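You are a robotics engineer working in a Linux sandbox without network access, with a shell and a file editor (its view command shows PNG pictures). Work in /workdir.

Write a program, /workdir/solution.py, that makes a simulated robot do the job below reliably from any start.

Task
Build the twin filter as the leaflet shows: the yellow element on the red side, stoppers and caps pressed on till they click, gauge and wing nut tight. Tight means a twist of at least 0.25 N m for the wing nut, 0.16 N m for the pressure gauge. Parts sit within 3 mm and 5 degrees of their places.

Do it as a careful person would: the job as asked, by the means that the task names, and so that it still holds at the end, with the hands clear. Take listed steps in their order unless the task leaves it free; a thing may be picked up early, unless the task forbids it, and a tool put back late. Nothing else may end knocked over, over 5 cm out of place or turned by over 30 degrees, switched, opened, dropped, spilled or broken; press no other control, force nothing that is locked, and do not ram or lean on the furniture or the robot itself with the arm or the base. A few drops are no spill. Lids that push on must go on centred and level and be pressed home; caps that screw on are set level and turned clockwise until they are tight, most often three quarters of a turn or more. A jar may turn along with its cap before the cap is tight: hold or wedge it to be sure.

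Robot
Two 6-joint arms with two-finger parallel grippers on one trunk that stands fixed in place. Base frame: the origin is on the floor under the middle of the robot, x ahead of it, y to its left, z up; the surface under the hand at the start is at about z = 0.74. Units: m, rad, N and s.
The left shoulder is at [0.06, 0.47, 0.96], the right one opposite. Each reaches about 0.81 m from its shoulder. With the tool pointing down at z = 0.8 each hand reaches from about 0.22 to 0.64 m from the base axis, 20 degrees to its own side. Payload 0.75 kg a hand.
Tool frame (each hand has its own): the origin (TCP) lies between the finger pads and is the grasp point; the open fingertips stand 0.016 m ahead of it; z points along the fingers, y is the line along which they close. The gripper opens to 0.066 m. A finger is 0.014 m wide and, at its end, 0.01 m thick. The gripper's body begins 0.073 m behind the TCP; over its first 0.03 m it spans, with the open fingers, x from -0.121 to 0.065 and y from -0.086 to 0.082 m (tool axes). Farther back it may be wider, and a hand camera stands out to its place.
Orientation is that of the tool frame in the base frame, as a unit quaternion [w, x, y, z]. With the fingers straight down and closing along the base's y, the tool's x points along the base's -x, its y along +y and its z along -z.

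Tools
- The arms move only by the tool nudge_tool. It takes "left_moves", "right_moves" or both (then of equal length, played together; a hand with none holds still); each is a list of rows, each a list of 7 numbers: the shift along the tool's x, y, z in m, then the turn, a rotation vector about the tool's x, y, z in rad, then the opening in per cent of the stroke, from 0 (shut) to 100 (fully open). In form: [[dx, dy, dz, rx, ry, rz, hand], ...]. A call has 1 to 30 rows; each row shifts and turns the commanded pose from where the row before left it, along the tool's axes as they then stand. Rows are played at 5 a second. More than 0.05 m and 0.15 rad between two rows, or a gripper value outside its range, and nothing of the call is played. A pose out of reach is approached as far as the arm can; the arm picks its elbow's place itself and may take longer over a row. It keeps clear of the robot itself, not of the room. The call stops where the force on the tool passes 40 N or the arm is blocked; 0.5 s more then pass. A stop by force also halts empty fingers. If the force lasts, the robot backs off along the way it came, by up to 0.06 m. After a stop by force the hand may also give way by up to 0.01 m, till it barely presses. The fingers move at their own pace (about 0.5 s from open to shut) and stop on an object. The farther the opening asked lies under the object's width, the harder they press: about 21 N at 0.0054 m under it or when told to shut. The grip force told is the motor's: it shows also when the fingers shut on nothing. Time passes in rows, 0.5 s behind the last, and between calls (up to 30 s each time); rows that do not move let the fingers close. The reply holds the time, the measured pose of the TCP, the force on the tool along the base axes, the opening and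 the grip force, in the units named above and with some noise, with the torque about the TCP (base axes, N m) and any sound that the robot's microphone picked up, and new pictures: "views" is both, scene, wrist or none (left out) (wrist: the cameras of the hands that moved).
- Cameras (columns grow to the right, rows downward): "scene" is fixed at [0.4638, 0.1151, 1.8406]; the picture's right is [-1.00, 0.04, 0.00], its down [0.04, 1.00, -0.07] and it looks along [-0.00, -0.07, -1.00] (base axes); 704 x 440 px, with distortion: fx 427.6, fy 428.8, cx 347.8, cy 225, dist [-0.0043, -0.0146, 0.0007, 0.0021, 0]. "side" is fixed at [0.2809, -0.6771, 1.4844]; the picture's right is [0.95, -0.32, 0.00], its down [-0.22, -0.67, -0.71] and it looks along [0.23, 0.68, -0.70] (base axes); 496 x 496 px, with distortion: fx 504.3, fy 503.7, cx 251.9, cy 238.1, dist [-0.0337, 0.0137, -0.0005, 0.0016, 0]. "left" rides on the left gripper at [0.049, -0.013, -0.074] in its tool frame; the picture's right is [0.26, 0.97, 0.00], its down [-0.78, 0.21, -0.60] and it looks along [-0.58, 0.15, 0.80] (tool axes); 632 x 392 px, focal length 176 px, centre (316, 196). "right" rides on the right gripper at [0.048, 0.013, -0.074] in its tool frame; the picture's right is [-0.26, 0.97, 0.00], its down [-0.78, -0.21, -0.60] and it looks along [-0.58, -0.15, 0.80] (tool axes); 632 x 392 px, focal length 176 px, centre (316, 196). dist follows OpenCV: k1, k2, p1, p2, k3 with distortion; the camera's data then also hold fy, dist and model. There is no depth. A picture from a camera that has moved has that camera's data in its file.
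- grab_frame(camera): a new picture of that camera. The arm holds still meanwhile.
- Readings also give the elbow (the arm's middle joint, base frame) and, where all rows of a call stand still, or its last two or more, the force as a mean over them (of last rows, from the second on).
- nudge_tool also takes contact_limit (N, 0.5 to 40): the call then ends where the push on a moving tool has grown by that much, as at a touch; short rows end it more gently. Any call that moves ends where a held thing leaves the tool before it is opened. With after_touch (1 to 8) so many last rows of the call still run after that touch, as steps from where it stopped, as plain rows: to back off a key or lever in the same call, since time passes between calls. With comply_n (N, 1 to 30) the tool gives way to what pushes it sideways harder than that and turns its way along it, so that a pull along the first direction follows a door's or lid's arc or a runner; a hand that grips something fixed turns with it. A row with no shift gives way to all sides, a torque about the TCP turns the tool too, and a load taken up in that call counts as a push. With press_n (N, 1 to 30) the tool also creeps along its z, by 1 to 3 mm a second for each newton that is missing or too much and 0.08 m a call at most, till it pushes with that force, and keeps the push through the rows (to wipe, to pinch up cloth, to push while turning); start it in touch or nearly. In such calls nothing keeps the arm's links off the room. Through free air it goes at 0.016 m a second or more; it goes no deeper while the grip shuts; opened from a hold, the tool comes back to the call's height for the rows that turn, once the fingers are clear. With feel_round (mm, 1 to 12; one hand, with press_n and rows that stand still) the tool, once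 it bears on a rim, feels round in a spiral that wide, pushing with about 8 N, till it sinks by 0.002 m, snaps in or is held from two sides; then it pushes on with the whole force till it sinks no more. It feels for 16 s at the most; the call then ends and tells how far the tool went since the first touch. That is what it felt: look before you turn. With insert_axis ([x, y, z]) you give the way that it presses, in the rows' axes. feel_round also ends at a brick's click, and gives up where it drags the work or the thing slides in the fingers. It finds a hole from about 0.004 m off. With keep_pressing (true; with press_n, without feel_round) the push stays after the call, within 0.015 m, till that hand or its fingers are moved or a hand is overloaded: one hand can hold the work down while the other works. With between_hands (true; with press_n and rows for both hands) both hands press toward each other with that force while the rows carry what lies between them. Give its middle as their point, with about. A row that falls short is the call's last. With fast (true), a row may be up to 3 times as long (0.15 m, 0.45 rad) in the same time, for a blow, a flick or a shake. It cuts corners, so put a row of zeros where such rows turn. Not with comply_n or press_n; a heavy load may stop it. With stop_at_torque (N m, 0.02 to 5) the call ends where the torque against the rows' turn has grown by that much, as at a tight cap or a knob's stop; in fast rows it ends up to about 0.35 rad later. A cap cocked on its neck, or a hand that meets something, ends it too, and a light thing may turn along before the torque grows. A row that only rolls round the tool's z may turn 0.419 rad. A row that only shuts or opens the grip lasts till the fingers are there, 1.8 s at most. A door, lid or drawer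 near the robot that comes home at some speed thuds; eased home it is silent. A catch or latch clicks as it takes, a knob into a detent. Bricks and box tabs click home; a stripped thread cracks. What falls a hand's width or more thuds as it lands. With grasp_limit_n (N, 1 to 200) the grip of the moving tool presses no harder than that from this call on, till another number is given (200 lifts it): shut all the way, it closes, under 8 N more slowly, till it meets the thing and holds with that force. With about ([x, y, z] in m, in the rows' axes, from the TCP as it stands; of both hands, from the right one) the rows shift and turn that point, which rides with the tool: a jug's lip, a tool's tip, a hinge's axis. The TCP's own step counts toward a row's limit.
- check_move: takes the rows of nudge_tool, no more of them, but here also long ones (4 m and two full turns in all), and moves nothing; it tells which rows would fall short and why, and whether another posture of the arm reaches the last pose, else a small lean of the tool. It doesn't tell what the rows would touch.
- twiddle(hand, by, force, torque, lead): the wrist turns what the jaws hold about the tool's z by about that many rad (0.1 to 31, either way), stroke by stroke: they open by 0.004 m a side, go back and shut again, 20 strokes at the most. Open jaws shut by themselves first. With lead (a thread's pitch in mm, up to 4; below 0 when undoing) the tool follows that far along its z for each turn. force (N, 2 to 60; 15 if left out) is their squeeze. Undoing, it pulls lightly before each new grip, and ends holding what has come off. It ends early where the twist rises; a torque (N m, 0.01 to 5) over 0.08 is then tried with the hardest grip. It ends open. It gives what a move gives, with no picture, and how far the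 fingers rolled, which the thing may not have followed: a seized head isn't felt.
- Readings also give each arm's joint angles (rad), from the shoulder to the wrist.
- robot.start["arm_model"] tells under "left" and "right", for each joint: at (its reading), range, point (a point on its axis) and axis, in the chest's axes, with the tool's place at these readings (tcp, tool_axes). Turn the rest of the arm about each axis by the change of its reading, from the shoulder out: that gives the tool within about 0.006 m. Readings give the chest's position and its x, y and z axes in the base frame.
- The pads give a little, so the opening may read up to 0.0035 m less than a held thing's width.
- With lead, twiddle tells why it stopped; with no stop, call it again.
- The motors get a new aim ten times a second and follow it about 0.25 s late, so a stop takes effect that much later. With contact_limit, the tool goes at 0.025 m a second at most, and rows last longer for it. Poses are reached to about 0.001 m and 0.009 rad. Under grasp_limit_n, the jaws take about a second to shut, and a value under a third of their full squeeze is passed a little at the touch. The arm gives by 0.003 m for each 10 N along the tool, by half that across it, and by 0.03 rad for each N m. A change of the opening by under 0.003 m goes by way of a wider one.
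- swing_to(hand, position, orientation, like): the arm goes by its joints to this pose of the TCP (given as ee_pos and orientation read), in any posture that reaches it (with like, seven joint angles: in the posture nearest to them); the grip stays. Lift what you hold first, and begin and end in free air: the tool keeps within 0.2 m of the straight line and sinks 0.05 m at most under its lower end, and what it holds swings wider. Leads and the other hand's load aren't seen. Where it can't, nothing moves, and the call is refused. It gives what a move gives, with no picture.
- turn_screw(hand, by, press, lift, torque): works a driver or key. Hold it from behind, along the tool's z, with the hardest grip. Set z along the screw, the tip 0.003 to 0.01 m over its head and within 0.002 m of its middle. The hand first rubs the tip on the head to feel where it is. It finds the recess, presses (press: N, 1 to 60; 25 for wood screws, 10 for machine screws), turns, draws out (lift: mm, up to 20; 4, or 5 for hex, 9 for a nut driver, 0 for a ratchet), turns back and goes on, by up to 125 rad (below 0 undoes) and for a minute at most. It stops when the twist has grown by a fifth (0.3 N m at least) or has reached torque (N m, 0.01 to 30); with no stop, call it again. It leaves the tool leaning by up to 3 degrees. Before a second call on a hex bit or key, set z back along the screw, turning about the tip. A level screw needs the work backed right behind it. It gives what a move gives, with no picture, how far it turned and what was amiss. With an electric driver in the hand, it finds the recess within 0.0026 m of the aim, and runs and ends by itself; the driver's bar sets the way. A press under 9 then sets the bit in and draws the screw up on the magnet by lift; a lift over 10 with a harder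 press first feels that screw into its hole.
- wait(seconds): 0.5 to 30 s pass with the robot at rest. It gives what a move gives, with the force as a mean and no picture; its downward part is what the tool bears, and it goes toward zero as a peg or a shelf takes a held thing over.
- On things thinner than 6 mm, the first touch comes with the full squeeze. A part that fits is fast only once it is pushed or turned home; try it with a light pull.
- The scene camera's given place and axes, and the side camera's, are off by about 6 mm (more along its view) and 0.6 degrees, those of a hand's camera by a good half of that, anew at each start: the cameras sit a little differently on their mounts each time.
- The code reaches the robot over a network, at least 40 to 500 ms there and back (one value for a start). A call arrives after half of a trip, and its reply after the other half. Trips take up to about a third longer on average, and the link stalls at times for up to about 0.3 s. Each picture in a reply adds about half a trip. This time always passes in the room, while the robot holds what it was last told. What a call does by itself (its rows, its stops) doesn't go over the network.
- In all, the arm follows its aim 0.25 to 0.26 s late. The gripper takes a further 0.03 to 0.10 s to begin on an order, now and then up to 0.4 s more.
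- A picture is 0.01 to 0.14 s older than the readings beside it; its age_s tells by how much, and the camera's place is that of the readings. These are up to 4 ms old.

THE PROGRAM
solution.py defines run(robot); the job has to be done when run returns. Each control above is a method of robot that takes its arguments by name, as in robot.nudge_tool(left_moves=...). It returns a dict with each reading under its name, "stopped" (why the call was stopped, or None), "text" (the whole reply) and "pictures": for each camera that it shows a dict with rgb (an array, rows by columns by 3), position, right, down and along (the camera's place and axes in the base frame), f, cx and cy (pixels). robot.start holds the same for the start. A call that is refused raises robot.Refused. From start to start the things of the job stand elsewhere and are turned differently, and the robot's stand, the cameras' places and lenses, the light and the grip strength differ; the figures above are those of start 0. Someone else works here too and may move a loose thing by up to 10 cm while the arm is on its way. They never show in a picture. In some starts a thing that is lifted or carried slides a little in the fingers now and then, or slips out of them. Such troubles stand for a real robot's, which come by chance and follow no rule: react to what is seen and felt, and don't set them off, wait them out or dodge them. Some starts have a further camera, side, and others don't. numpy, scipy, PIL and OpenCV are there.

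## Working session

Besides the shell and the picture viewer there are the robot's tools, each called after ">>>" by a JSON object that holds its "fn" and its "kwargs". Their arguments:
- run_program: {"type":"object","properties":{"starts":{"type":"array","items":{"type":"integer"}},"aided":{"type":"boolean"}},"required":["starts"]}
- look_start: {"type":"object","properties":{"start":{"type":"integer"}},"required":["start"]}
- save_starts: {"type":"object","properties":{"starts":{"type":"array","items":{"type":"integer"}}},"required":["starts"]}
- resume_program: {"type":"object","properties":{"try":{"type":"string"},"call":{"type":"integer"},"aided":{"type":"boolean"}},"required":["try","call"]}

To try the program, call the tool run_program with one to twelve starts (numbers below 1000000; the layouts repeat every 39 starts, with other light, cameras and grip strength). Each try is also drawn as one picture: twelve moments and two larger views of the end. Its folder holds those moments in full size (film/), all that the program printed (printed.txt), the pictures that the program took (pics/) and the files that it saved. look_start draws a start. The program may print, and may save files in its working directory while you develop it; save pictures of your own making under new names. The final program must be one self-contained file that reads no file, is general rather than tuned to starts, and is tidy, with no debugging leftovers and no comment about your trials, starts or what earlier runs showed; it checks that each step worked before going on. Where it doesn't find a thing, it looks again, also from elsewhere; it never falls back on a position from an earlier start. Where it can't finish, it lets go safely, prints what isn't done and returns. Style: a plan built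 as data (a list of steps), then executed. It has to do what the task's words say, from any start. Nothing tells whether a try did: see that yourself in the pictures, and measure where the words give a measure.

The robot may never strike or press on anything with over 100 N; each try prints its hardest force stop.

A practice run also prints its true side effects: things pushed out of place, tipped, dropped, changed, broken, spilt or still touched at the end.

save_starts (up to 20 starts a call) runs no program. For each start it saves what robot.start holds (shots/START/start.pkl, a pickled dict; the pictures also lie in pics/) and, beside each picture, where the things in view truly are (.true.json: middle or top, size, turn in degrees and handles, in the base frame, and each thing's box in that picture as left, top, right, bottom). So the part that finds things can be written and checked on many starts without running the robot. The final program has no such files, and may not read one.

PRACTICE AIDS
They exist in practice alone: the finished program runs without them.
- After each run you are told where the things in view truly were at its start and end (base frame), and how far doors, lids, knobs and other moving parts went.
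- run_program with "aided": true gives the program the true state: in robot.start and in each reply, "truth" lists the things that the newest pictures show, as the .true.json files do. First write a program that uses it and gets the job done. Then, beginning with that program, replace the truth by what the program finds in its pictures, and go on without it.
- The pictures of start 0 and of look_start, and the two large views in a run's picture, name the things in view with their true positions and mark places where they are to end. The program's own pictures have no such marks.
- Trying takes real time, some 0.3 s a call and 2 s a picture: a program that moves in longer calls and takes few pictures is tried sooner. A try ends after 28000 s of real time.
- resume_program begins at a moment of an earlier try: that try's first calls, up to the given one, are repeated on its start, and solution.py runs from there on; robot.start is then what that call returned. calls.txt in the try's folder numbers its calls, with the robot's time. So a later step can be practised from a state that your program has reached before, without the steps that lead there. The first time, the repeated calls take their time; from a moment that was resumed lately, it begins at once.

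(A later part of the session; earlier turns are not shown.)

>>> {"fn": "run_program", "kwargs": {"starts": [51,54,56,58,59,60,61,62,64,65,66,67]}}

```text
start 51: the program ran to its end; ended at 2427 s after 1304 calls; force stops 1, the hardest at 40 N; side effects: none; picture: runs/022_start51/film.png
truly, at the start (base frame, m): filter base middle [0.416, 0.094, 0.832], turned -88.0 degrees; seal ring middle [0.487, 0.312, 0.742], turned 90.0 degrees; yellow filter element middle [0.535, 0.429, 0.777], turned 19.0 degrees; polished tube middle [0.286, 0.049, 0.797], turned 130.0 degrees; tube lid middle [0.561, -0.169, 0.755], turned 156.0 degrees; seal ring middle [0.403, 0.482, 0.742], turned 31.0 degrees; white filter element middle [0.61, 0.209, 0.777], turned -151.0 degrees; polished tube middle [0.572, 0.299, 0.797], turned -8.0 degrees; tube lid middle [0.566, 0.028, 0.755], turned 43.0 degrees; blue yoke middle [0.33, -0.083, 0.755], turned -165.0 degrees; green stopper middle [0.325, 0.473, 0.753], turned -59.0 degrees; red port cap middle [0.557, 0.209, 0.749], turned -107.0 degrees; green stopper middle [0.27, 0.363, 0.754], turned -83.0 degrees; blue port cap middle [0.351, -0.34, 0.749], turned -173.0 degrees; wing nut middle [0.445, -0.302, 0.753], turned 49.0 degrees; pressure gauge middle [0.317, -0.182, 0.766], turned 148.0 degrees
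truly, at the end (base frame, m): filter base middle [0.411, 0.099, 0.832], turned -88.0 degrees; seal ring middle [0.431, 0.041, 0.772], turned 107.0 degrees; yellow filter element middle [0.427, 0.158, 0.824], turned -74.0 degrees; polished tube middle [0.427, 0.157, 0.832], turned 176.0 degrees; tube lid middle [0.428, 0.158, 0.897], turned 158.0 degrees; seal ring middle [0.427, 0.158, 0.772], turned 2.0 degrees; white filter element middle [0.431, 0.042, 0.824], turned -104.0 degrees; polished tube middle [0.43, 0.041, 0.832], turned -48.0 degrees; tube lid middle [0.431, 0.042, 0.897], turned 136.0 degrees; blue yoke middle [0.429, 0.1, 0.908], turned -88.0 degrees; green stopper middle [0.427, 0.158, 0.865], turned -104.0 degrees; red port cap middle [0.372, 0.18, 0.782], turned 8.0 degrees; green stopper middle [0.431, 0.042, 0.865], turned 120.0 degrees; blue port cap middle [0.377, 0.016, 0.782], turned 10.0 degrees; wing nut middle [0.429, 0.099, 0.927], turned -60.0 degrees; pressure gauge middle [0.375, 0.098, 0.792], turned -1.0 degrees
Trying again: the left arm was stopped: stopped in row 5 (left hand): the arm was blocked; the commanded pose is now the measured one.
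Standing back: the left arm was stopped: stopped in row 6 (left hand): the force on the tool passed its limit at 40 N (the readings are from after the stop); the commanded pose is now the measured one.
The twin filter is built.

start 54: the program ran to its end; ended at 2404 s after 1142 calls; force stops 0; side effects: none; picture: runs/022_start54/film.png
truly, at the start (base frame, m): filter base middle [0.385, -0.037, 0.832], turned -89.0 degrees; seal ring middle [0.361, 0.234, 0.76], turned -89.0 degrees; yellow filter element middle [0.522, 0.199, 0.777], turned 114.0 degrees; polished tube middle [0.561, -0.003, 0.797], turned 163.0 degrees; tube lid middle [0.456, -0.262, 0.755], turned -91.0 degrees; seal ring middle [0.362, 0.144, 0.76], turned -89.0 degrees; white filter element middle [0.45, 0.18, 0.777], turned 51.0 degrees; polished tube middle [0.586, -0.097, 0.797], turned -83.0 degrees; tube lid middle [0.498, -0.438, 0.755], turned -139.0 degrees; blue yoke middle [0.491, -0.112, 0.746], turned -93.0 degrees; green stopper middle [0.553, 0.264, 0.753], turned -120.0 degrees; red port cap middle [0.603, -0.282, 0.749], turned -15.0 degrees; green stopper middle [0.322, 0.293, 0.753], turned 160.0 degrees; blue port cap middle [0.546, -0.272, 0.749], turned -101.0 degrees; wing nut middle [0.262, -0.17, 0.753], turned 36.0 degrees; pressure gauge middle [0.375, -0.369, 0.766], turned 39.0 degrees
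truly, at the end (base frame, m): filter base middle [0.382, -0.037, 0.832], turned -90.0 degrees; seal ring middle [0.399, -0.095, 0.772], turned 179.0 degrees; yellow filter element middle [0.4, 0.021, 0.824], turned 100.0 degrees; polished tube middle [0.4, -0.095, 0.832], turned -138.0 degrees; tube lid middle [0.401, 0.022, 0.897], turned -121.0 degrees; seal ring middle [0.4, 0.021, 0.772], turned -130.0 degrees; white filter element middle [0.4, -0.095, 0.824], turned 155.0 degrees; polished tube middle [0.401, 0.021, 0.832], turned -38.0 degrees; tube lid middle [0.401, -0.095, 0.897], turned -94.0 degrees; blue yoke middle [0.401, -0.037, 0.908], turned -90.0 degrees; green stopper middle [0.4, 0.021, 0.865], turned -165.0 degrees; red port cap middle [0.346, 0.045, 0.782], turned 38.0 degrees; green stopper middle [0.4, -0.095, 0.865], turned -83.0 degrees; blue port cap middle [0.346, -0.119, 0.782], turned -101.0 degrees; wing nut middle [0.4, -0.037, 0.927], turned -13.0 degrees; pressure gauge middle [0.346, -0.037, 0.792], turned -153.0 degrees
Trying again: the jaws did not close on the wing nut.
Trying again: the wing nut offers no grasp.
Trying again: no hand can get at the wing nut.
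The twin filter is built.

start 56: the program ran to its end; ended at 2326 s after 1133 calls; force stops 0; side effects: none; picture: runs/022_start56/film.png
truly, at the start (base frame, m): filter base middle [0.37, 0.05, 0.832], turned -90.0 degrees; seal ring middle [0.474, 0.434, 0.742], turned 64.0 degrees; yellow filter element middle [0.451, 0.213, 0.777], turned 51.0 degrees; polished tube middle [0.507, -0.012, 0.797], turned 88.0 degrees; tube lid middle [0.468, -0.175, 0.755], turned 34.0 degrees; seal ring middle [0.244, -0.024, 0.742], turned -48.0 degrees; white filter element middle [0.27, 0.443, 0.777], turned 130.0 degrees; polished tube middle [0.544, 0.228, 0.797], turned -76.0 degrees; tube lid middle [0.432, -0.377, 0.755], turned -112.0 degrees; blue yoke middle [0.465, -0.1, 0.746], turned -1.0 degrees; green stopper middle [0.397, 0.426, 0.753], turned -13.0 degrees; red port cap middle [0.57, -0.176, 0.749], turned 7.0 degrees; green stopper middle [0.392, 0.316, 0.753], turned 61.0 degrees; blue port cap middle [0.724, -0.18, 0.749], turned 139.0 degrees; wing nut middle [0.559, -0.287, 0.753], turned -178.0 degrees; pressure gauge middle [0.248, -0.333, 0.757], turned 133.0 degrees
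truly, at the end (base frame, m): filter base middle [0.365, 0.046, 0.832], turned -89.0 degrees; seal ring middle [0.382, 0.104, 0.772], turned 49.0 degrees; yellow filter element middle [0.382, 0.104, 0.824], turned 38.0 degrees; polished tube middle [0.385, -0.012, 0.832], turned 104.0 degrees; tube lid middle [0.385, -0.012, 0.897], turned 80.0 degrees; seal ring middle [0.385, -0.011, 0.772], turned -93.0 degrees; white filter element middle [0.384, -0.012, 0.824], turned -131.0 degrees; polished tube middle [0.382, 0.105, 0.832], turned -106.0 degrees; tube lid middle [0.382, 0.104, 0.897], turned 54.0 degrees; blue yoke middle [0.383, 0.046, 0.908], turned 91.0 degrees; green stopper middle [0.384, -0.012, 0.865], turned 170.0 degrees; red port cap middle [0.327, 0.127, 0.782], turned -21.0 degrees; green stopper middle [0.382, 0.104, 0.865], turned 32.0 degrees; blue port cap middle [0.331, -0.037, 0.782], turned 110.0 degrees; wing nut middle [0.383, 0.046, 0.927], turned 136.0 degrees; pressure gauge middle [0.329, 0.045, 0.792], turned -38.0 degrees
Trying again: the right arm was stopped: stopped in row 3 (right hand): the held thing left the tool; the commanded pose is now the measured one.
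The twin filter is built.

start 58: the program ran to its end; ended at 2842 s after 1409 calls; force stops 0; side effects: none; picture: runs/022_start58/film.png
truly, at the start (base frame, m): filter base middle [0.442, 0.02, 0.832], turned -94.0 degrees; seal ring middle [0.574, 0.172, 0.742], turned -155.0 degrees; yellow filter element middle [0.393, 0.419, 0.777], turned -81.0 degrees; polished tube middle [0.501, 0.348, 0.797], turned -94.0 degrees; tube lid middle [0.491, -0.223, 0.755], turned 37.0 degrees; seal ring middle [0.312, 0.389, 0.742], turned 176.0 degrees; white filter element middle [0.566, -0.06, 0.777], turned 28.0 degrees; polished tube middle [0.637, -0.052, 0.797], turned -84.0 degrees; tube lid middle [0.639, -0.126, 0.755], turned 83.0 degrees; blue yoke middle [0.329, -0.187, 0.757], turned 164.0 degrees; green stopper middle [0.275, -0.016, 0.753], turned 7.0 degrees; red port cap middle [0.559, -0.169, 0.749], turned 10.0 degrees; green stopper middle [0.369, 0.32, 0.762], turned 146.0 degrees; blue port cap middle [0.585, 0.03, 0.749], turned -177.0 degrees; wing nut middle [0.54, -0.314, 0.753], turned -122.0 degrees; pressure gauge middle [0.283, 0.082, 0.757], turned 127.0 degrees
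truly, at the end (base frame, m): filter base middle [0.44, 0.025, 0.832], turned -94.0 degrees; seal ring middle [0.454, -0.033, 0.772], turned -147.0 degrees; yellow filter element middle [0.463, 0.082, 0.824], turned -145.0 degrees; polished tube middle [0.463, 0.082, 0.832], turned -128.0 degrees; tube lid middle [0.463, 0.082, 0.897], turned 138.0 degrees; seal ring middle [0.462, 0.082, 0.772], turned 49.0 degrees; white filter element middle [0.454, -0.034, 0.824], turned 11.0 degrees; polished tube middle [0.454, -0.033, 0.832], turned -11.0 degrees; tube lid middle [0.455, -0.033, 0.897], turned 95.0 degrees; blue yoke middle [0.459, 0.025, 0.908], turned 86.0 degrees; green stopper middle [0.454, -0.034, 0.865], turned -27.0 degrees; red port cap middle [0.41, 0.11, 0.782], turned 65.0 degrees; green stopper middle [0.463, 0.082, 0.865], turned 112.0 degrees; blue port cap middle [0.399, -0.054, 0.782], turned -166.0 degrees; wing nut middle [0.458, 0.024, 0.927], turned -61.0 degrees; pressure gauge middle [0.404, 0.028, 0.792], turned -9.0 degrees
Trying again: the right arm was stopped: stopped in row 9 (right hand): the held thing left the tool; the commanded pose is now the measured one.
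The twin filter is built.

start 59: the program ran to its end; ended at 2428 s after 1125 calls; force stops 0; side effects: none; picture: runs/022_start59/film.png
truly, at the start (base frame, m): filter base middle [0.354, 0.143, 0.832], turned 93.0 degrees; seal ring middle [0.511, 0.444, 0.742], turned 173.0 degrees; yellow filter element middle [0.502, 0.127, 0.777], turned 35.0 degrees; polished tube middle [0.494, -0.034, 0.797], turned -89.0 degrees; tube lid middle [0.598, 0.081, 0.755], turned 51.0 degrees; seal ring middle [0.472, 0.535, 0.742], turned 121.0 degrees; white filter element middle [0.52, 0.346, 0.777], turned -103.0 degrees; polished tube middle [0.568, -0.03, 0.797], turned -69.0 degrees; tube lid middle [0.449, -0.193, 0.755], turned 132.0 degrees; blue yoke middle [0.36, -0.139, 0.765], turned 77.0 degrees; green stopper middle [0.285, 0.535, 0.753], turned 170.0 degrees; red port cap middle [0.237, 0.021, 0.749], turned -167.0 degrees; green stopper middle [0.565, 0.286, 0.753], turned -47.0 degrees; blue port cap middle [0.216, -0.078, 0.749], turned 27.0 degrees; wing nut middle [0.286, -0.128, 0.762], turned 56.0 degrees; pressure gauge middle [0.287, -0.226, 0.757], turned -98.0 degrees
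truly, at the end (base frame, m): filter base middle [0.349, 0.145, 0.832], turned 92.0 degrees; seal ring middle [0.328, 0.202, 0.772], turned 157.0 degrees; yellow filter element middle [0.333, 0.087, 0.824], turned 21.0 degrees; polished tube middle [0.333, 0.086, 0.832], turned -72.0 degrees; tube lid middle [0.329, 0.202, 0.897], turned -51.0 degrees; seal ring middle [0.333, 0.087, 0.772], turned 98.0 degrees; white filter element middle [0.329, 0.202, 0.824], turned 154.0 degrees; polished tube middle [0.328, 0.202, 0.832], turned -160.0 degrees; tube lid middle [0.334, 0.086, 0.897], turned 89.0 degrees; blue yoke middle [0.331, 0.143, 0.908], turned -88.0 degrees; green stopper middle [0.329, 0.202, 0.865], turned 74.0 degrees; red port cap middle [0.388, 0.064, 0.782], turned -41.0 degrees; green stopper middle [0.333, 0.087, 0.865], turned -90.0 degrees; blue port cap middle [0.381, 0.228, 0.782], turned -16.0 degrees; wing nut middle [0.331, 0.144, 0.927], turned -43.0 degrees; pressure gauge middle [0.385, 0.146, 0.792], turned -77.0 degrees
Trying again: the pressure gauge is not where it was.
The twin filter is built.

start 60: the program ran to its end; ended at 2192 s after 1114 calls; force stops 0; side effects: none; picture: runs/022_start60/film.png
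truly, at the start (base frame, m): filter base middle [0.42, -0.05, 0.832], turned -90.0 degrees; seal ring middle [0.56, 0.319, 0.742], turned -53.0 degrees; yellow filter element middle [0.42, 0.359, 0.777], turned 153.0 degrees; polished tube middle [0.604, -0.254, 0.797], turned -104.0 degrees; tube lid middle [0.67, -0.409, 0.755], turned -2.0 degrees; seal ring middle [0.543, 0.053, 0.742], turned 98.0 degrees; white filter element middle [0.542, 0.135, 0.777], turned 80.0 degrees; polished tube middle [0.608, -0.134, 0.797], turned -15.0 degrees; tube lid middle [0.482, -0.285, 0.755], turned 146.0 degrees; blue yoke middle [0.352, -0.29, 0.755], turned -92.0 degrees; green stopper middle [0.504, 0.19, 0.753], turned 167.0 degrees; red port cap middle [0.468, -0.208, 0.749], turned 125.0 degrees; green stopper middle [0.268, 0.012, 0.753], turned -130.0 degrees; blue port cap middle [0.311, -0.086, 0.749], turned -150.0 degrees; wing nut middle [0.307, -0.255, 0.762], turned -103.0 degrees; pressure gauge middle [0.35, -0.455, 0.757], turned 20.0 degrees
truly, at the end (base frame, m): filter base middle [0.419, -0.051, 0.832], turned -92.0 degrees; seal ring middle [0.438, 0.006, 0.772], turned -25.0 degrees; yellow filter element middle [0.438, 0.007, 0.824], turned -179.0 degrees; polished tube middle [0.435, -0.11, 0.832], turned -90.0 degrees; tube lid middle [0.435, -0.109, 0.897], turned 41.0 degrees; seal ring middle [0.435, -0.109, 0.772], turned 82.0 degrees; white filter element middle [0.435, -0.109, 0.824], turned 159.0 degrees; polished tube middle [0.439, 0.006, 0.832], turned 28.0 degrees; tube lid middle [0.439, 0.007, 0.897], turned -111.0 degrees; blue yoke middle [0.438, -0.052, 0.908], turned -92.0 degrees; green stopper middle [0.435, -0.109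, 0.865], turned 31.0 degrees; red port cap middle [0.385, 0.032, 0.782], turned -174.0 degrees; green stopper middle [0.438, 0.007, 0.865], turned -117.0 degrees; blue port cap middle [0.38, -0.132, 0.782], turned 162.0 degrees; wing nut middle [0.437, -0.052, 0.927], turned 153.0 degrees; pressure gauge middle [0.383, -0.05, 0.792], turned 179.0 degrees
The twin filter is built.

start 61: the program ran to its end; ended at 2360 s after 1313 calls; force stops 0; side effects: none; picture: runs/022_start61/film.png
truly, at the start (base frame, m): filter base middle [0.43, 0.002, 0.832], turned -91.0 degrees; seal ring middle [0.624, 0.25, 0.742], turned -87.0 degrees; yellow filter element middle [0.29, 0.059, 0.777], turned -91.0 degrees; polished tube middle [0.545, 0.122, 0.797], turned -82.0 degrees; tube lid middle [0.639, -0.215, 0.755], turned 111.0 degrees; seal ring middle [0.551, 0.02, 0.742], turned 5.0 degrees; white filter element middle [0.549, 0.339, 0.777], turned 120.0 degrees; polished tube middle [0.581, -0.06, 0.797], turned 52.0 degrees; tube lid middle [0.509, -0.205, 0.755], turned -35.0 degrees; blue yoke middle [0.382, -0.339, 0.765], turned 178.0 degrees; green stopper middle [0.344, 0.388, 0.753], turned -82.0 degrees; red port cap middle [0.63, 0.152, 0.749], turned -140.0 degrees; green stopper middle [0.441, 0.336, 0.762], turned 124.0 degrees; blue port cap middle [0.578, -0.312, 0.749], turned 67.0 degrees; wing nut middle [0.305, 0.002, 0.753], turned 163.0 degrees; pressure gauge middle [0.291, -0.057, 0.757], turned -43.0 degrees
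truly, at the end (base frame, m): filter base middle [0.423, -0.005, 0.832], turned -93.0 degrees; seal ring middle [0.443, 0.052, 0.772], turned -110.0 degrees; yellow filter element middle [0.444, 0.052, 0.824], turned -94.0 degrees; polished tube middle [0.444, 0.052, 0.832], turned -101.0 degrees; tube lid middle [0.438, -0.063, 0.897], turned 123.0 degrees; seal ring middle [0.438, -0.063, 0.772], turned 75.0 degrees; white filter element middle [0.437, -0.064, 0.824], turned -153.0 degrees; polished tube middle [0.438, -0.064, 0.832], turned 107.0 degrees; tube lid middle [0.444, 0.053, 0.897], turned 51.0 degrees; blue yoke middle [0.441, -0.005, 0.908], turned 87.0 degrees; green stopper middle [0.437, -0.064, 0.865], turned 71.0 degrees; red port cap middle [0.39, 0.079, 0.782], turned 170.0 degrees; green stopper middle [0.444, 0.052, 0.865], turned 25.0 degrees; blue port cap middle [0.383, -0.085, 0.782], turned 70.0 degrees; wing nut middle [0.441, -0.006, 0.927], turned 112.0 degrees; pressure gauge middle [0.387, -0.003, 0.792], turned 172.0 degrees
Trying again: the blue port cap is not where it was.
The twin filter is built.

start 62: the program ran to its end; ended at 2534 s after 1243 calls; force stops 0; side effects: none; picture: runs/022_start62/film.png
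truly, at the start (base frame, m): filter base middle [0.37, 0.036, 0.832], turned -89.0 degrees; seal ring middle [0.452, 0.416, 0.742], turned 93.0 degrees; yellow filter element middle [0.574, 0.195, 0.777], turned -107.0 degrees; polished tube middle [0.243, 0.04, 0.797], turned -31.0 degrees; tube lid middle [0.49, -0.149, 0.755], turned -88.0 degrees; seal ring middle [0.231, 0.156, 0.742], turned 65.0 degrees; white filter element middle [0.474, 0.335, 0.777], turned 2.0 degrees; polished tube middle [0.487, 0.192, 0.797], turned -98.0 degrees; tube lid middle [0.633, -0.177, 0.755], turned -9.0 degrees; blue yoke middle [0.342, -0.19, 0.761], turned 157.0 degrees; green stopper middle [0.223, 0.388, 0.753], turned -75.0 degrees; red port cap middle [0.526, 0.022, 0.749], turned -117.0 degrees; green stopper middle [0.559, 0.11, 0.753], turned 138.0 degrees; blue port cap middle [0.572, -0.084, 0.749], turned -94.0 degrees; wing nut middle [0.491, -0.266, 0.753], turned -151.0 degrees; pressure gauge middle [0.492, -0.326, 0.757], turned 1.0 degrees
truly, at the end (base frame, m): filter base middle [0.364, 0.035, 0.832], turned -88.0 degrees; seal ring middle [0.38, 0.094, 0.772], turned -178.0 degrees; yellow filter element middle [0.38, 0.093, 0.824], turned -134.0 degrees; polished tube middle [0.38, 0.094, 0.832], turned -43.0 degrees; tube lid middle [0.38, 0.094, 0.897], turned 6.0 degrees; seal ring middle [0.384, -0.022, 0.772], turned -96.0 degrees; white filter element middle [0.385, -0.022, 0.824], turned 14.0 degrees; polished tube middle [0.385, -0.022, 0.832], turned -169.0 degrees; tube lid middle [0.385, -0.022, 0.897], turned 10.0 degrees; blue yoke middle [0.383, 0.035, 0.908], turned 93.0 degrees; green stopper middle [0.38, 0.093, 0.865],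 turned -126.0 degrees; red port cap middle [0.325, 0.116, 0.782], turned 140.0 degrees; green stopper middle [0.385, -0.022, 0.865], turned 80.0 degrees; blue port cap middle [0.332, -0.048, 0.782], turned -129.0 degrees; wing nut middle [0.382, 0.036, 0.927], turned -13.0 degrees; pressure gauge middle [0.328, 0.034, 0.792], turned 155.0 degrees
Trying again: the right arm was stopped: stopped in row 5 (right hand): the held thing left the tool; the commanded pose is now the measured one.
The twin filter is built.

start 64: the program ran to its end; ended at 2150 s after 1115 calls; force stops 0; side effects: none; picture: runs/022_start64/film.png
truly, at the start (base frame, m): filter base middle [0.37, 0.05, 0.832], turned -90.0 degrees; seal ring middle [0.527, 0.267, 0.742], turned -1.0 degrees; yellow filter element middle [0.308, 0.437, 0.777], turned 163.0 degrees; polished tube middle [0.55, -0.083, 0.797], turned -87.0 degrees; tube lid middle [0.466, -0.187, 0.755], turned -137.0 degrees; seal ring middle [0.246, 0.244, 0.748], turned -11.0 degrees; white filter element middle [0.53, 0.187, 0.777], turned -138.0 degrees; polished tube middle [0.527, 0.097, 0.797], turned 57.0 degrees; tube lid middle [0.567, -0.224, 0.755], turned 168.0 degrees; blue yoke middle [0.368, -0.316, 0.756], turned 87.0 degrees; green stopper middle [0.336, 0.343, 0.762], turned -18.0 degrees; red port cap middle [0.538, -0.29, 0.749], turned 135.0 degrees; green stopper middle [0.452, 0.276, 0.753], turned 120.0 degrees; blue port cap middle [0.509, 0.01, 0.749], turned -158.0 degrees; wing nut middle [0.251, -0.037, 0.753], turned -156.0 degrees; pressure gauge middle [0.304, -0.25, 0.766], turned 138.0 degrees
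truly, at the end (base frame, m): filter base middle [0.363, 0.043, 0.832], turned -91.0 degrees; seal ring middle [0.38, -0.015, 0.772], turned 58.0 degrees; yellow filter element middle [0.383, 0.1, 0.824], turned 116.0 degrees; polished tube middle [0.38, -0.015, 0.832], turned -73.0 degrees; tube lid middle [0.383, 0.1, 0.897], turned 176.0 degrees; seal ring middle [0.383, 0.101, 0.772], turned 33.0 degrees; white filter element middle [0.381, -0.015, 0.824], turned -168.0 degrees; polished tube middle [0.383, 0.101, 0.832], turned 55.0 degrees; tube lid middle [0.38, -0.016, 0.897], turned -168.0 degrees; blue yoke middle [0.382, 0.041, 0.908], turned -91.0 degrees; green stopper middle [0.381, -0.015, 0.865], turned 51.0 degrees; red port cap middle [0.329, 0.126, 0.782], turned 90.0 degrees; blue port cap middle [0.326, -0.038, 0.782], turned 171.0 degrees; wing nut middle [0.381, 0.043, 0.927], turned -85.0 degrees; pressure gauge middle [0.327, 0.044, 0.792], turned -73.0 degrees
The twin filter is built.

start 65: the program ran to its end; ended at 2265 s after 1078 calls; force stops 0; side effects: none; picture: runs/022_start65/film.png
truly, at the start (base frame, m): filter base middle [0.331, 0.036, 0.832], turned -102.0 degrees; seal ring middle [0.445, 0.35, 0.742], turned -13.0 degrees; yellow filter element middle [0.222, 0.284, 0.777], turned -171.0 degrees; polished tube middle [0.458, 0.266, 0.797], turned -115.0 degrees; tube lid middle [0.618, -0.025, 0.755], turned 102.0 degrees; seal ring middle [0.368, 0.439, 0.742], turned 176.0 degrees; white filter element middle [0.554, 0.263, 0.777], turned 120.0 degrees; polished tube middle [0.593, -0.123, 0.797], turned -140.0 degrees; tube lid middle [0.625, -0.302, 0.755], turned 93.0 degrees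; blue yoke middle [0.416, -0.225, 0.753], turned 1.0 degrees; green stopper middle [0.517, 0.363, 0.753], turned -93.0 degrees; red port cap middle [0.488, 0.053, 0.749], turned -81.0 degrees; green stopper middle [0.469, 0.121, 0.753], turned -81.0 degrees; blue port cap middle [0.463, -0.109, 0.749], turned -94.0 degrees; wing nut middle [0.461, -0.334, 0.753], turned 77.0 degrees; pressure gauge middle [0.502, -0.004, 0.757], turned 111.0 degrees
truly, at the end (base frame, m): filter base middle [0.33, 0.038, 0.832], turned -102.0 degrees; seal ring middle [0.359, 0.091, 0.772], turned -53.0 degrees; yellow filter element middle [0.359, 0.09, 0.824], turned 133.0 degrees; polished tube middle [0.359, 0.091, 0.832], turned -156.0 degrees; tube lid middle [0.335, -0.023, 0.897], turned -165.0 degrees; seal ring middle [0.335, -0.022, 0.772], turned 60.0 degrees; white filter element middle [0.335, -0.022, 0.824], turned 108.0 degrees; polished tube middle [0.336, -0.023, 0.832], turned -107.0 degrees; tube lid middle [0.359, 0.091, 0.897], turned 142.0 degrees; blue yoke middle [0.347, 0.033, 0.908], turned 78.0 degrees; green stopper middle [0.359, 0.09, 0.865], turned -159.0 degrees; red port cap middle [0.311, 0.125, 0.782], turned -135.0 degrees; green stopper middle [0.335, -0.022, 0.865], turned -123.0 degrees; blue port cap middle [0.278, -0.035, 0.782], turned -62.0 degrees; wing nut middle [0.347, 0.034, 0.927], turned -121.0 degrees; pressure gauge middle [0.294, 0.045, 0.792], turned -140.0 degrees
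The twin filter is built.

start 66: the program ran to its end; ended at 2135 s after 1155 calls; force stops 1, the hardest at 40 N; side effects: none; picture: runs/022_start66/film.png
truly, at the start (base frame, m): filter base middle [0.386, 0.033, 0.832], turned -89.0 degrees; seal ring middle [0.443, 0.396, 0.742], turned -90.0 degrees; yellow filter element middle [0.587, 0.302, 0.777], turned 54.0 degrees; polished tube middle [0.577, 0.144, 0.797], turned -62.0 degrees; tube lid middle [0.688, -0.218, 0.755], turned 71.0 degrees; seal ring middle [0.345, 0.288, 0.76], turned -93.0 degrees; white filter element middle [0.328, 0.196, 0.777], turned -135.0 degrees; polished tube middle [0.583, 0.228, 0.797], turned 67.0 degrees; tube lid middle [0.479, -0.305, 0.755], turned -131.0 degrees; blue yoke middle [0.544, 0.027, 0.746], turned 139.0 degrees; green stopper middle [0.364, 0.412, 0.762], turned -1.0 degrees; red port cap middle [0.606, 0.015, 0.749], turned -100.0 degrees; green stopper middle [0.447, 0.261, 0.753], turned -135.0 degrees; blue port cap middle [0.226, -0.055, 0.749], turned 148.0 degrees; wing nut middle [0.245, 0.031, 0.753], turned 44.0 degrees; pressure gauge middle [0.473, -0.198, 0.757], turned 145.0 degrees
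truly, at the end (base frame, m): filter base middle [0.378, 0.03, 0.832], turned -88.0 degrees; seal ring middle [0.397, -0.027, 0.772], turned 30.0 degrees; yellow filter element middle [0.394, 0.089, 0.824], turned 56.0 degrees; polished tube middle [0.395, 0.089, 0.832], turned -135.0 degrees; tube lid middle [0.398, -0.027, 0.897], turned 88.0 degrees; seal ring middle [0.394, 0.089, 0.772], turned -43.0 degrees; white filter element middle [0.397, -0.027, 0.824], turned 152.0 degrees; polished tube middle [0.398, -0.027, 0.832], turned 24.0 degrees; tube lid middle [0.395, 0.089, 0.897], turned 171.0 degrees; blue yoke middle [0.396, 0.032, 0.908], turned 92.0 degrees; green stopper middle [0.397, -0.027, 0.865], turned 99.0 degrees; red port cap middle [0.339, 0.111, 0.782], turned -27.0 degrees; green stopper middle [0.394, 0.089, 0.865], turned -146.0 degrees; blue port cap middle [0.345, -0.053, 0.782], turned 76.0 degrees; wing nut middle [0.396, 0.031, 0.927], turned -128.0 degrees; pressure gauge middle [0.342, 0.029, 0.792], turned 116.0 degrees
Trying again: the left arm was stopped: stopped in row 5 (left hand): the force on the tool passed its limit at 40 N (the readings are from after the stop); the commanded pose is now the measured one.
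Standing back: the left arm was stopped: stopped in row 8 (left hand): the arm was blocked; the commanded pose is now the measured one.
The twin filter is built.

start 67: the program ran to its end; ended at 2293 s after 1263 calls; force stops 0; side effects: none; picture: runs/022_start67/film.png
truly, at the start (base frame, m): filter base middle [0.44, -0.048, 0.832], turned -89.0 degrees; seal ring middle [0.613, 0.138, 0.742], turned 144.0 degrees; yellow filter element middle [0.506, 0.294, 0.777], turned 128.0 degrees; polished tube middle [0.578, 0.314, 0.797], turned -105.0 degrees; tube lid middle [0.591, -0.292, 0.755], turned -144.0 degrees; seal ring middle [0.34, 0.304, 0.748], turned 166.0 degrees; white filter element middle [0.31, 0.0, 0.777], turned -117.0 degrees; polished tube middle [0.566, -0.108, 0.797], turned 152.0 degrees; tube lid middle [0.55, -0.45, 0.755], turned 47.0 degrees; blue yoke middle [0.542, -0.208, 0.746], turned -176.0 degrees; green stopper middle [0.27, 0.293, 0.753], turned -140.0 degrees; red port cap middle [0.661, -0.125, 0.749], turned 93.0 degrees; green stopper middle [0.443, 0.315, 0.753], turned 18.0 degrees; blue port cap middle [0.457, -0.452, 0.749], turned -115.0 degrees; wing nut middle [0.28, -0.26, 0.753], turned -21.0 degrees; pressure gauge middle [0.427, -0.284, 0.766], turned -133.0 degrees
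truly, at the end (base frame, m): filter base middle [0.437, -0.052, 0.832], turned -88.0 degrees; seal ring middle [0.457, -0.109, 0.772], turned -20.0 degrees; yellow filter element middle [0.453, 0.006, 0.824], turned 100.0 degrees; polished tube middle [0.454, 0.007, 0.832], turned -133.0 degrees; tube lid middle [0.454, 0.007, 0.897], turned -96.0 degrees; seal ring middle [0.454, 0.006, 0.772], turned 47.0 degrees; white filter element middle [0.457, -0.11, 0.824], turned -130.0 degrees; polished tube middle [0.457, -0.109, 0.832], turned 139.0 degrees; tube lid middle [0.458, -0.109, 0.897], turned 95.0 degrees; blue yoke middle [0.456, -0.052, 0.908], turned -88.0 degrees; green stopper middle [0.457, -0.11, 0.865], turned -17.0 degrees; red port cap middle [0.399, 0.029, 0.782], turned 72.0 degrees; green stopper middle [0.453, 0.006, 0.865], turned -150.0 degrees; blue port cap middle [0.403, -0.135, 0.782], turned -97.0 degrees; wing nut middle [0.455, -0.052, 0.927], turned -111.0 degrees; pressure gauge middle [0.401, -0.053, 0.792], turned 64.0 degrees
The twin filter is built.
```

```bash
cd /workdir; cat dev/lg.sh; grep -n "TROUBLE" runs/022_*/log.txt | cut -c1-150; grep -n -i "stopper\|heard" runs/022_start64/log.txt | cut -c1-160
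```

```text
lg () 
{ 
    awk -v a=$2 -v b=$3 '{n=substr($1,2)+0} n>=a&&n<=b' runs/$1/log.txt | sed 's/^\[\([0-9]*\) [0-9]*s\] */\1 /; s/  */ /g; s/F \[[^]]*\] //' | cut -c1-110
}
runs/022_start51/log.txt:808:[917 1685s] TROUBLE the left arm was stopped: stopped in row 5 (left hand): the arm was blocked; the commanded pose is no
runs/022_start51/log.txt:810:[920 1691s] TROUBLE back the left arm was stopped: stopped in row 6 (left hand): the force on the tool passed its limit a
runs/022_start54/log.txt:741:[809 1628s] TROUBLE the jaws did not close on the wing nut
runs/022_start54/log.txt:754:[836 1736s] TROUBLE the wing nut offers no grasp
runs/022_start54/log.txt:755:[840 1748s] TROUBLE no hand can get at the wing nut
runs/022_start56/log.txt:376:[438 930s] TROUBLE the right arm was stopped: stopped in row 3 (right hand): the held thing left the tool; the commanded 
runs/022_start58/log.txt:742:[814 1652s] TROUBLE the right arm was stopped: stopped in row 9 (right hand): the held thing left the tool; the commanded
runs/022_start59/log.txt:37:[62 244s] TROUBLE the pressure gauge is not where it was
runs/022_start61/log.txt:271:[364 699s] TROUBLE the blue port cap is not where it was
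runs/022_start62/log.txt:860:[941 1883s] TROUBLE the right arm was stopped: stopped in row 5 (right hand): the held thing left the tool; the commanded
runs/022_start66/log.txt:206:[284 582s] TROUBLE the left arm was stopped: stopped in row 5 (left hand): the force on the tool passed its limit at 40 N
runs/022_start66/log.txt:208:[286 585s] TROUBLE back the left arm was stopped: stopped in row 8 (left hand): the arm was blocked; the commanded pose i
24:[61 207s]   found green stopper 1.13 [339. 343. 762.] tilt 4 
27:[61 207s]   found green stopper 1.07 [455. 277. 753.] tilt 0 
272:[338 692s] TEXT ['heard: snap']
314:[378 764s] TEXT ['heard: snap']
495:[559 1100s] MOVE press a stopper into the yellow element | left green stopper cost 0.5  cpu 101
521:[580 1137s] TEXT ['heard: snap']
525:[585 1144s] DONE press a stopper into the yellow element  None
526:[587 1150s] MOVE press a stopper into the white element | left green stopper cost 0.9  cpu 105
552:[611 1195s] TEXT ['heard: snap']
556:[616 1203s] DONE press a stopper into the white element  None
```

View /workdir/runs/022_start64/film.png

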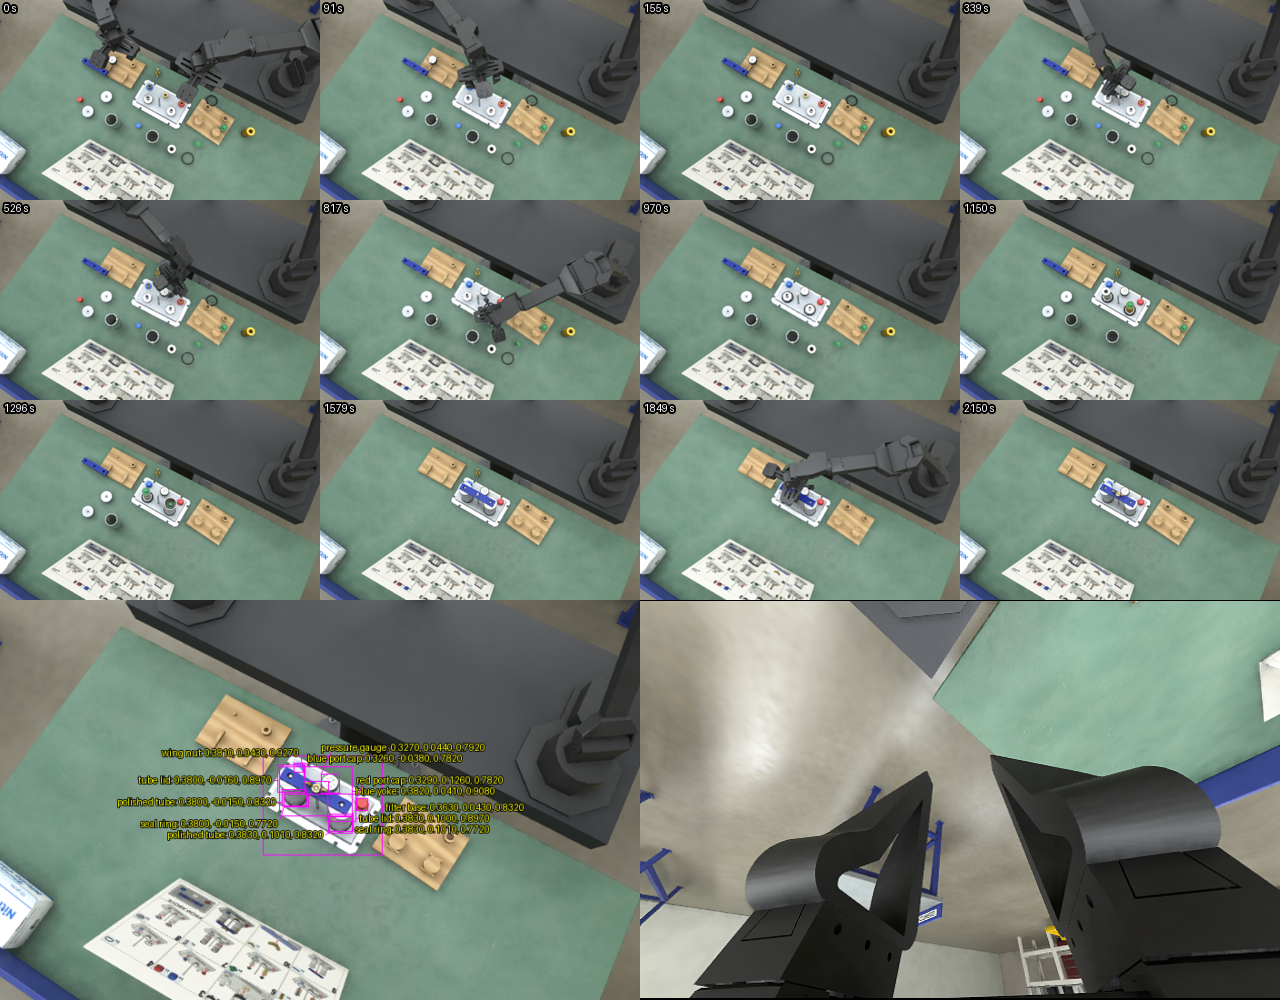

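```bash
cd /workdir; source dev/lg.sh; lg 022_start51 880 935; echo; lg 022_start66 262 310
```

```text
881 held 0.70 107 False [-0.3 0.5 1.1 0.4 -0.2 0.3] op 52.7
881 base 0.69 188 [ 0.4 0.1 -1. 0.1 -0. 0.1]
881 onto 0.00 0 [-0. -0. 0. 0. -0. 0.]
881 hover [ 0.4 -0.6 11.1] tilt 0.1 op 52.7 
883 held 0.70 107 False [-0.3 0.5 1.1 0.4 -0.2 0.3] op 52.7
883 base 0.71 188 [-1. -0.2 -1.4 0.1 0. -0. ]
883 onto 0.00 0 [ 0. -0. 0. -0. 0. -0.]
883 hover [-0.5 0.7 11.3] tilt 0.4 op 52.7 
885 held 0.70 107 False [-0.3 0.5 1.1 0.4 -0.2 0.3] op 52.7
885 base 0.72 188 [-0.1 0. -1.4 0.2 0. -0. ]
885 onto 0.00 0 [-0. -0. -0. -0. 0. -0.]
885 hover [-0.2 0.7 11. ] tilt 0.2 op 52.7 
886 to 8 [ 0.2 0.7 10.1] tilt 0.1 op 52.7 
887 to 5 [-0.2 0.8 4.9] tilt 0.1 op 52.7 
888 to 2 [-0.7 0.3 -0.2] tilt 0.4 op 52.7 
889 to -1 [-0.6 -0. -0.4] tilt 0.2 op 52.7 
890 to -4 [ 1. 0.3 -0.3] tilt 0.3 op 52.7 
894 base 0.74 214 [-0.2 0.6 -0.5 0.1 0.2 -0. ]
894 inspect 0.72 112 False [-0.4 -0.3 -3.3 -0. 0.1 0. ]
894 DONE put a lid on the blue side None
897 MOVE lay the yoke over the rod and the lids | left blue yoke cost 6.4 cpu 152
897 grasp 4 lean -10 az 1 cost 6.4 raised 0.0
900 sight 0.75 177 sur 5 False [ 0.7 -0.6 0.7 -1.9 -0.5 -0.4]
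900 grasp 4 lean -10 az 1 cost 6.7 raised 0.0
902 sight 0.69 187 sur 6 False [-0.4 0.4 0.5 1.6 0.4 0.1]
902 grasp 4 lean -10 az 1 cost 5.9 raised 0.0
910 at grasp 7 [ 0.9 -3.1 2.7 -0.6 -0.5 0.1] 
913 gripped 26.6 force 26.8
916 held 0.73 192 False [ 1.5 0.3 1.9 0.9 3.3 -0.6] op 25.6
917 TEXT ['stopped in row 5 (left hand): the arm was blocked; the commanded pose is now the measured one']
917 TROUBLE the left arm was stopped: stopped in row 5 (left hand): the arm was blocked; the commanded pose is
920 TEXT ['stopped in row 6 (left hand): the force on the tool passed its limit at 40 N (the readings are from
920 TROUBLE back the left arm was stopped: stopped in row 6 (left hand): the force on the tool passed its limi
926 to 5 [ 0.2 -1. 5.7] tilt 0.2 op 25.6 
927 to 2 [ 1.1 -1.1 3.2] tilt 0.4 op 25.6 
928 to -1 [ 1.1 -1. 0.3] tilt 0.3 op 25.6 
929 to -4 [ 1.1 -1. -1.7] tilt 0.3 op 25.6 
935 scene base 0.75 [-0.3 -0.2 0.1 -0. 0. 0.3]

262 at grasp 0 [ 0.4 1.1 1. 0.2 -0.1 -0.1] 
264 gripped 39.0 force 33.2
265 turn 10 tq 0.58 [ 0.7 -1.5 -1.2] tilt 1.1 op 38.4 
266 turn 12 tq 0.62 [ 1. -1.3 -0.5] tilt 1.2 op 38.3 
269 DONE screw in the pressure gauge None
271 MOVE press the red cap on the red port | left blue yoke cost 10.1 ('to', array([576., 544.])) cpu 65
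271 grasp 1 lean 30 az 1 cost 9.0 raised 0.0
274 sight 0.73 153 sur 9 False [ 0.4 -0. 0.2 2.2 -1.8 0.1]
274 grasp 1 lean 30 az 1 cost 9.4 raised 0.0
276 sight 0.62 169 sur 2 False [ 0.9 -0.8 -0.9 -0.1 -0.1 0. ]
276 grasp 1 lean 30 az 1 cost 9.3 raised 0.0
278 at grasp -2 [-1.4 0.3 -0.4 0.5 0.1 0. ] 
280 gripped 26.3 force 32.9
283 held 0.57 157 False [ 0.5 0.6 4.6 0.1 -1.8 0.8] op 25.9
284 TEXT ['stopped in row 5 (left hand): the force on the tool passed its limit at 40 N (the readings are from
284 TROUBLE the left arm was stopped: stopped in row 5 (left hand): the force on the tool passed its limit at 
286 TEXT ['stopped in row 8 (left hand): the arm was blocked; the commanded pose is now the measured one']
286 TROUBLE back the left arm was stopped: stopped in row 8 (left hand): the arm was blocked; the commanded po
291 to 5 [-0.4 -0.5 4.6] tilt 0.3 op 25.9 
292 to 2 [-0.5 -1. 0.9] tilt 0.3 op 25.9 
293 to -1 [ 0.2 -0.2 -0.4] tilt 0.2 op 25.9 
294 to -4 [ 0.8 0.4 -0.6] tilt 0.1 op 25.9 
300 scene base 0.72 [-2. -1.5 -0.1 -0. -0. -1. ]
```

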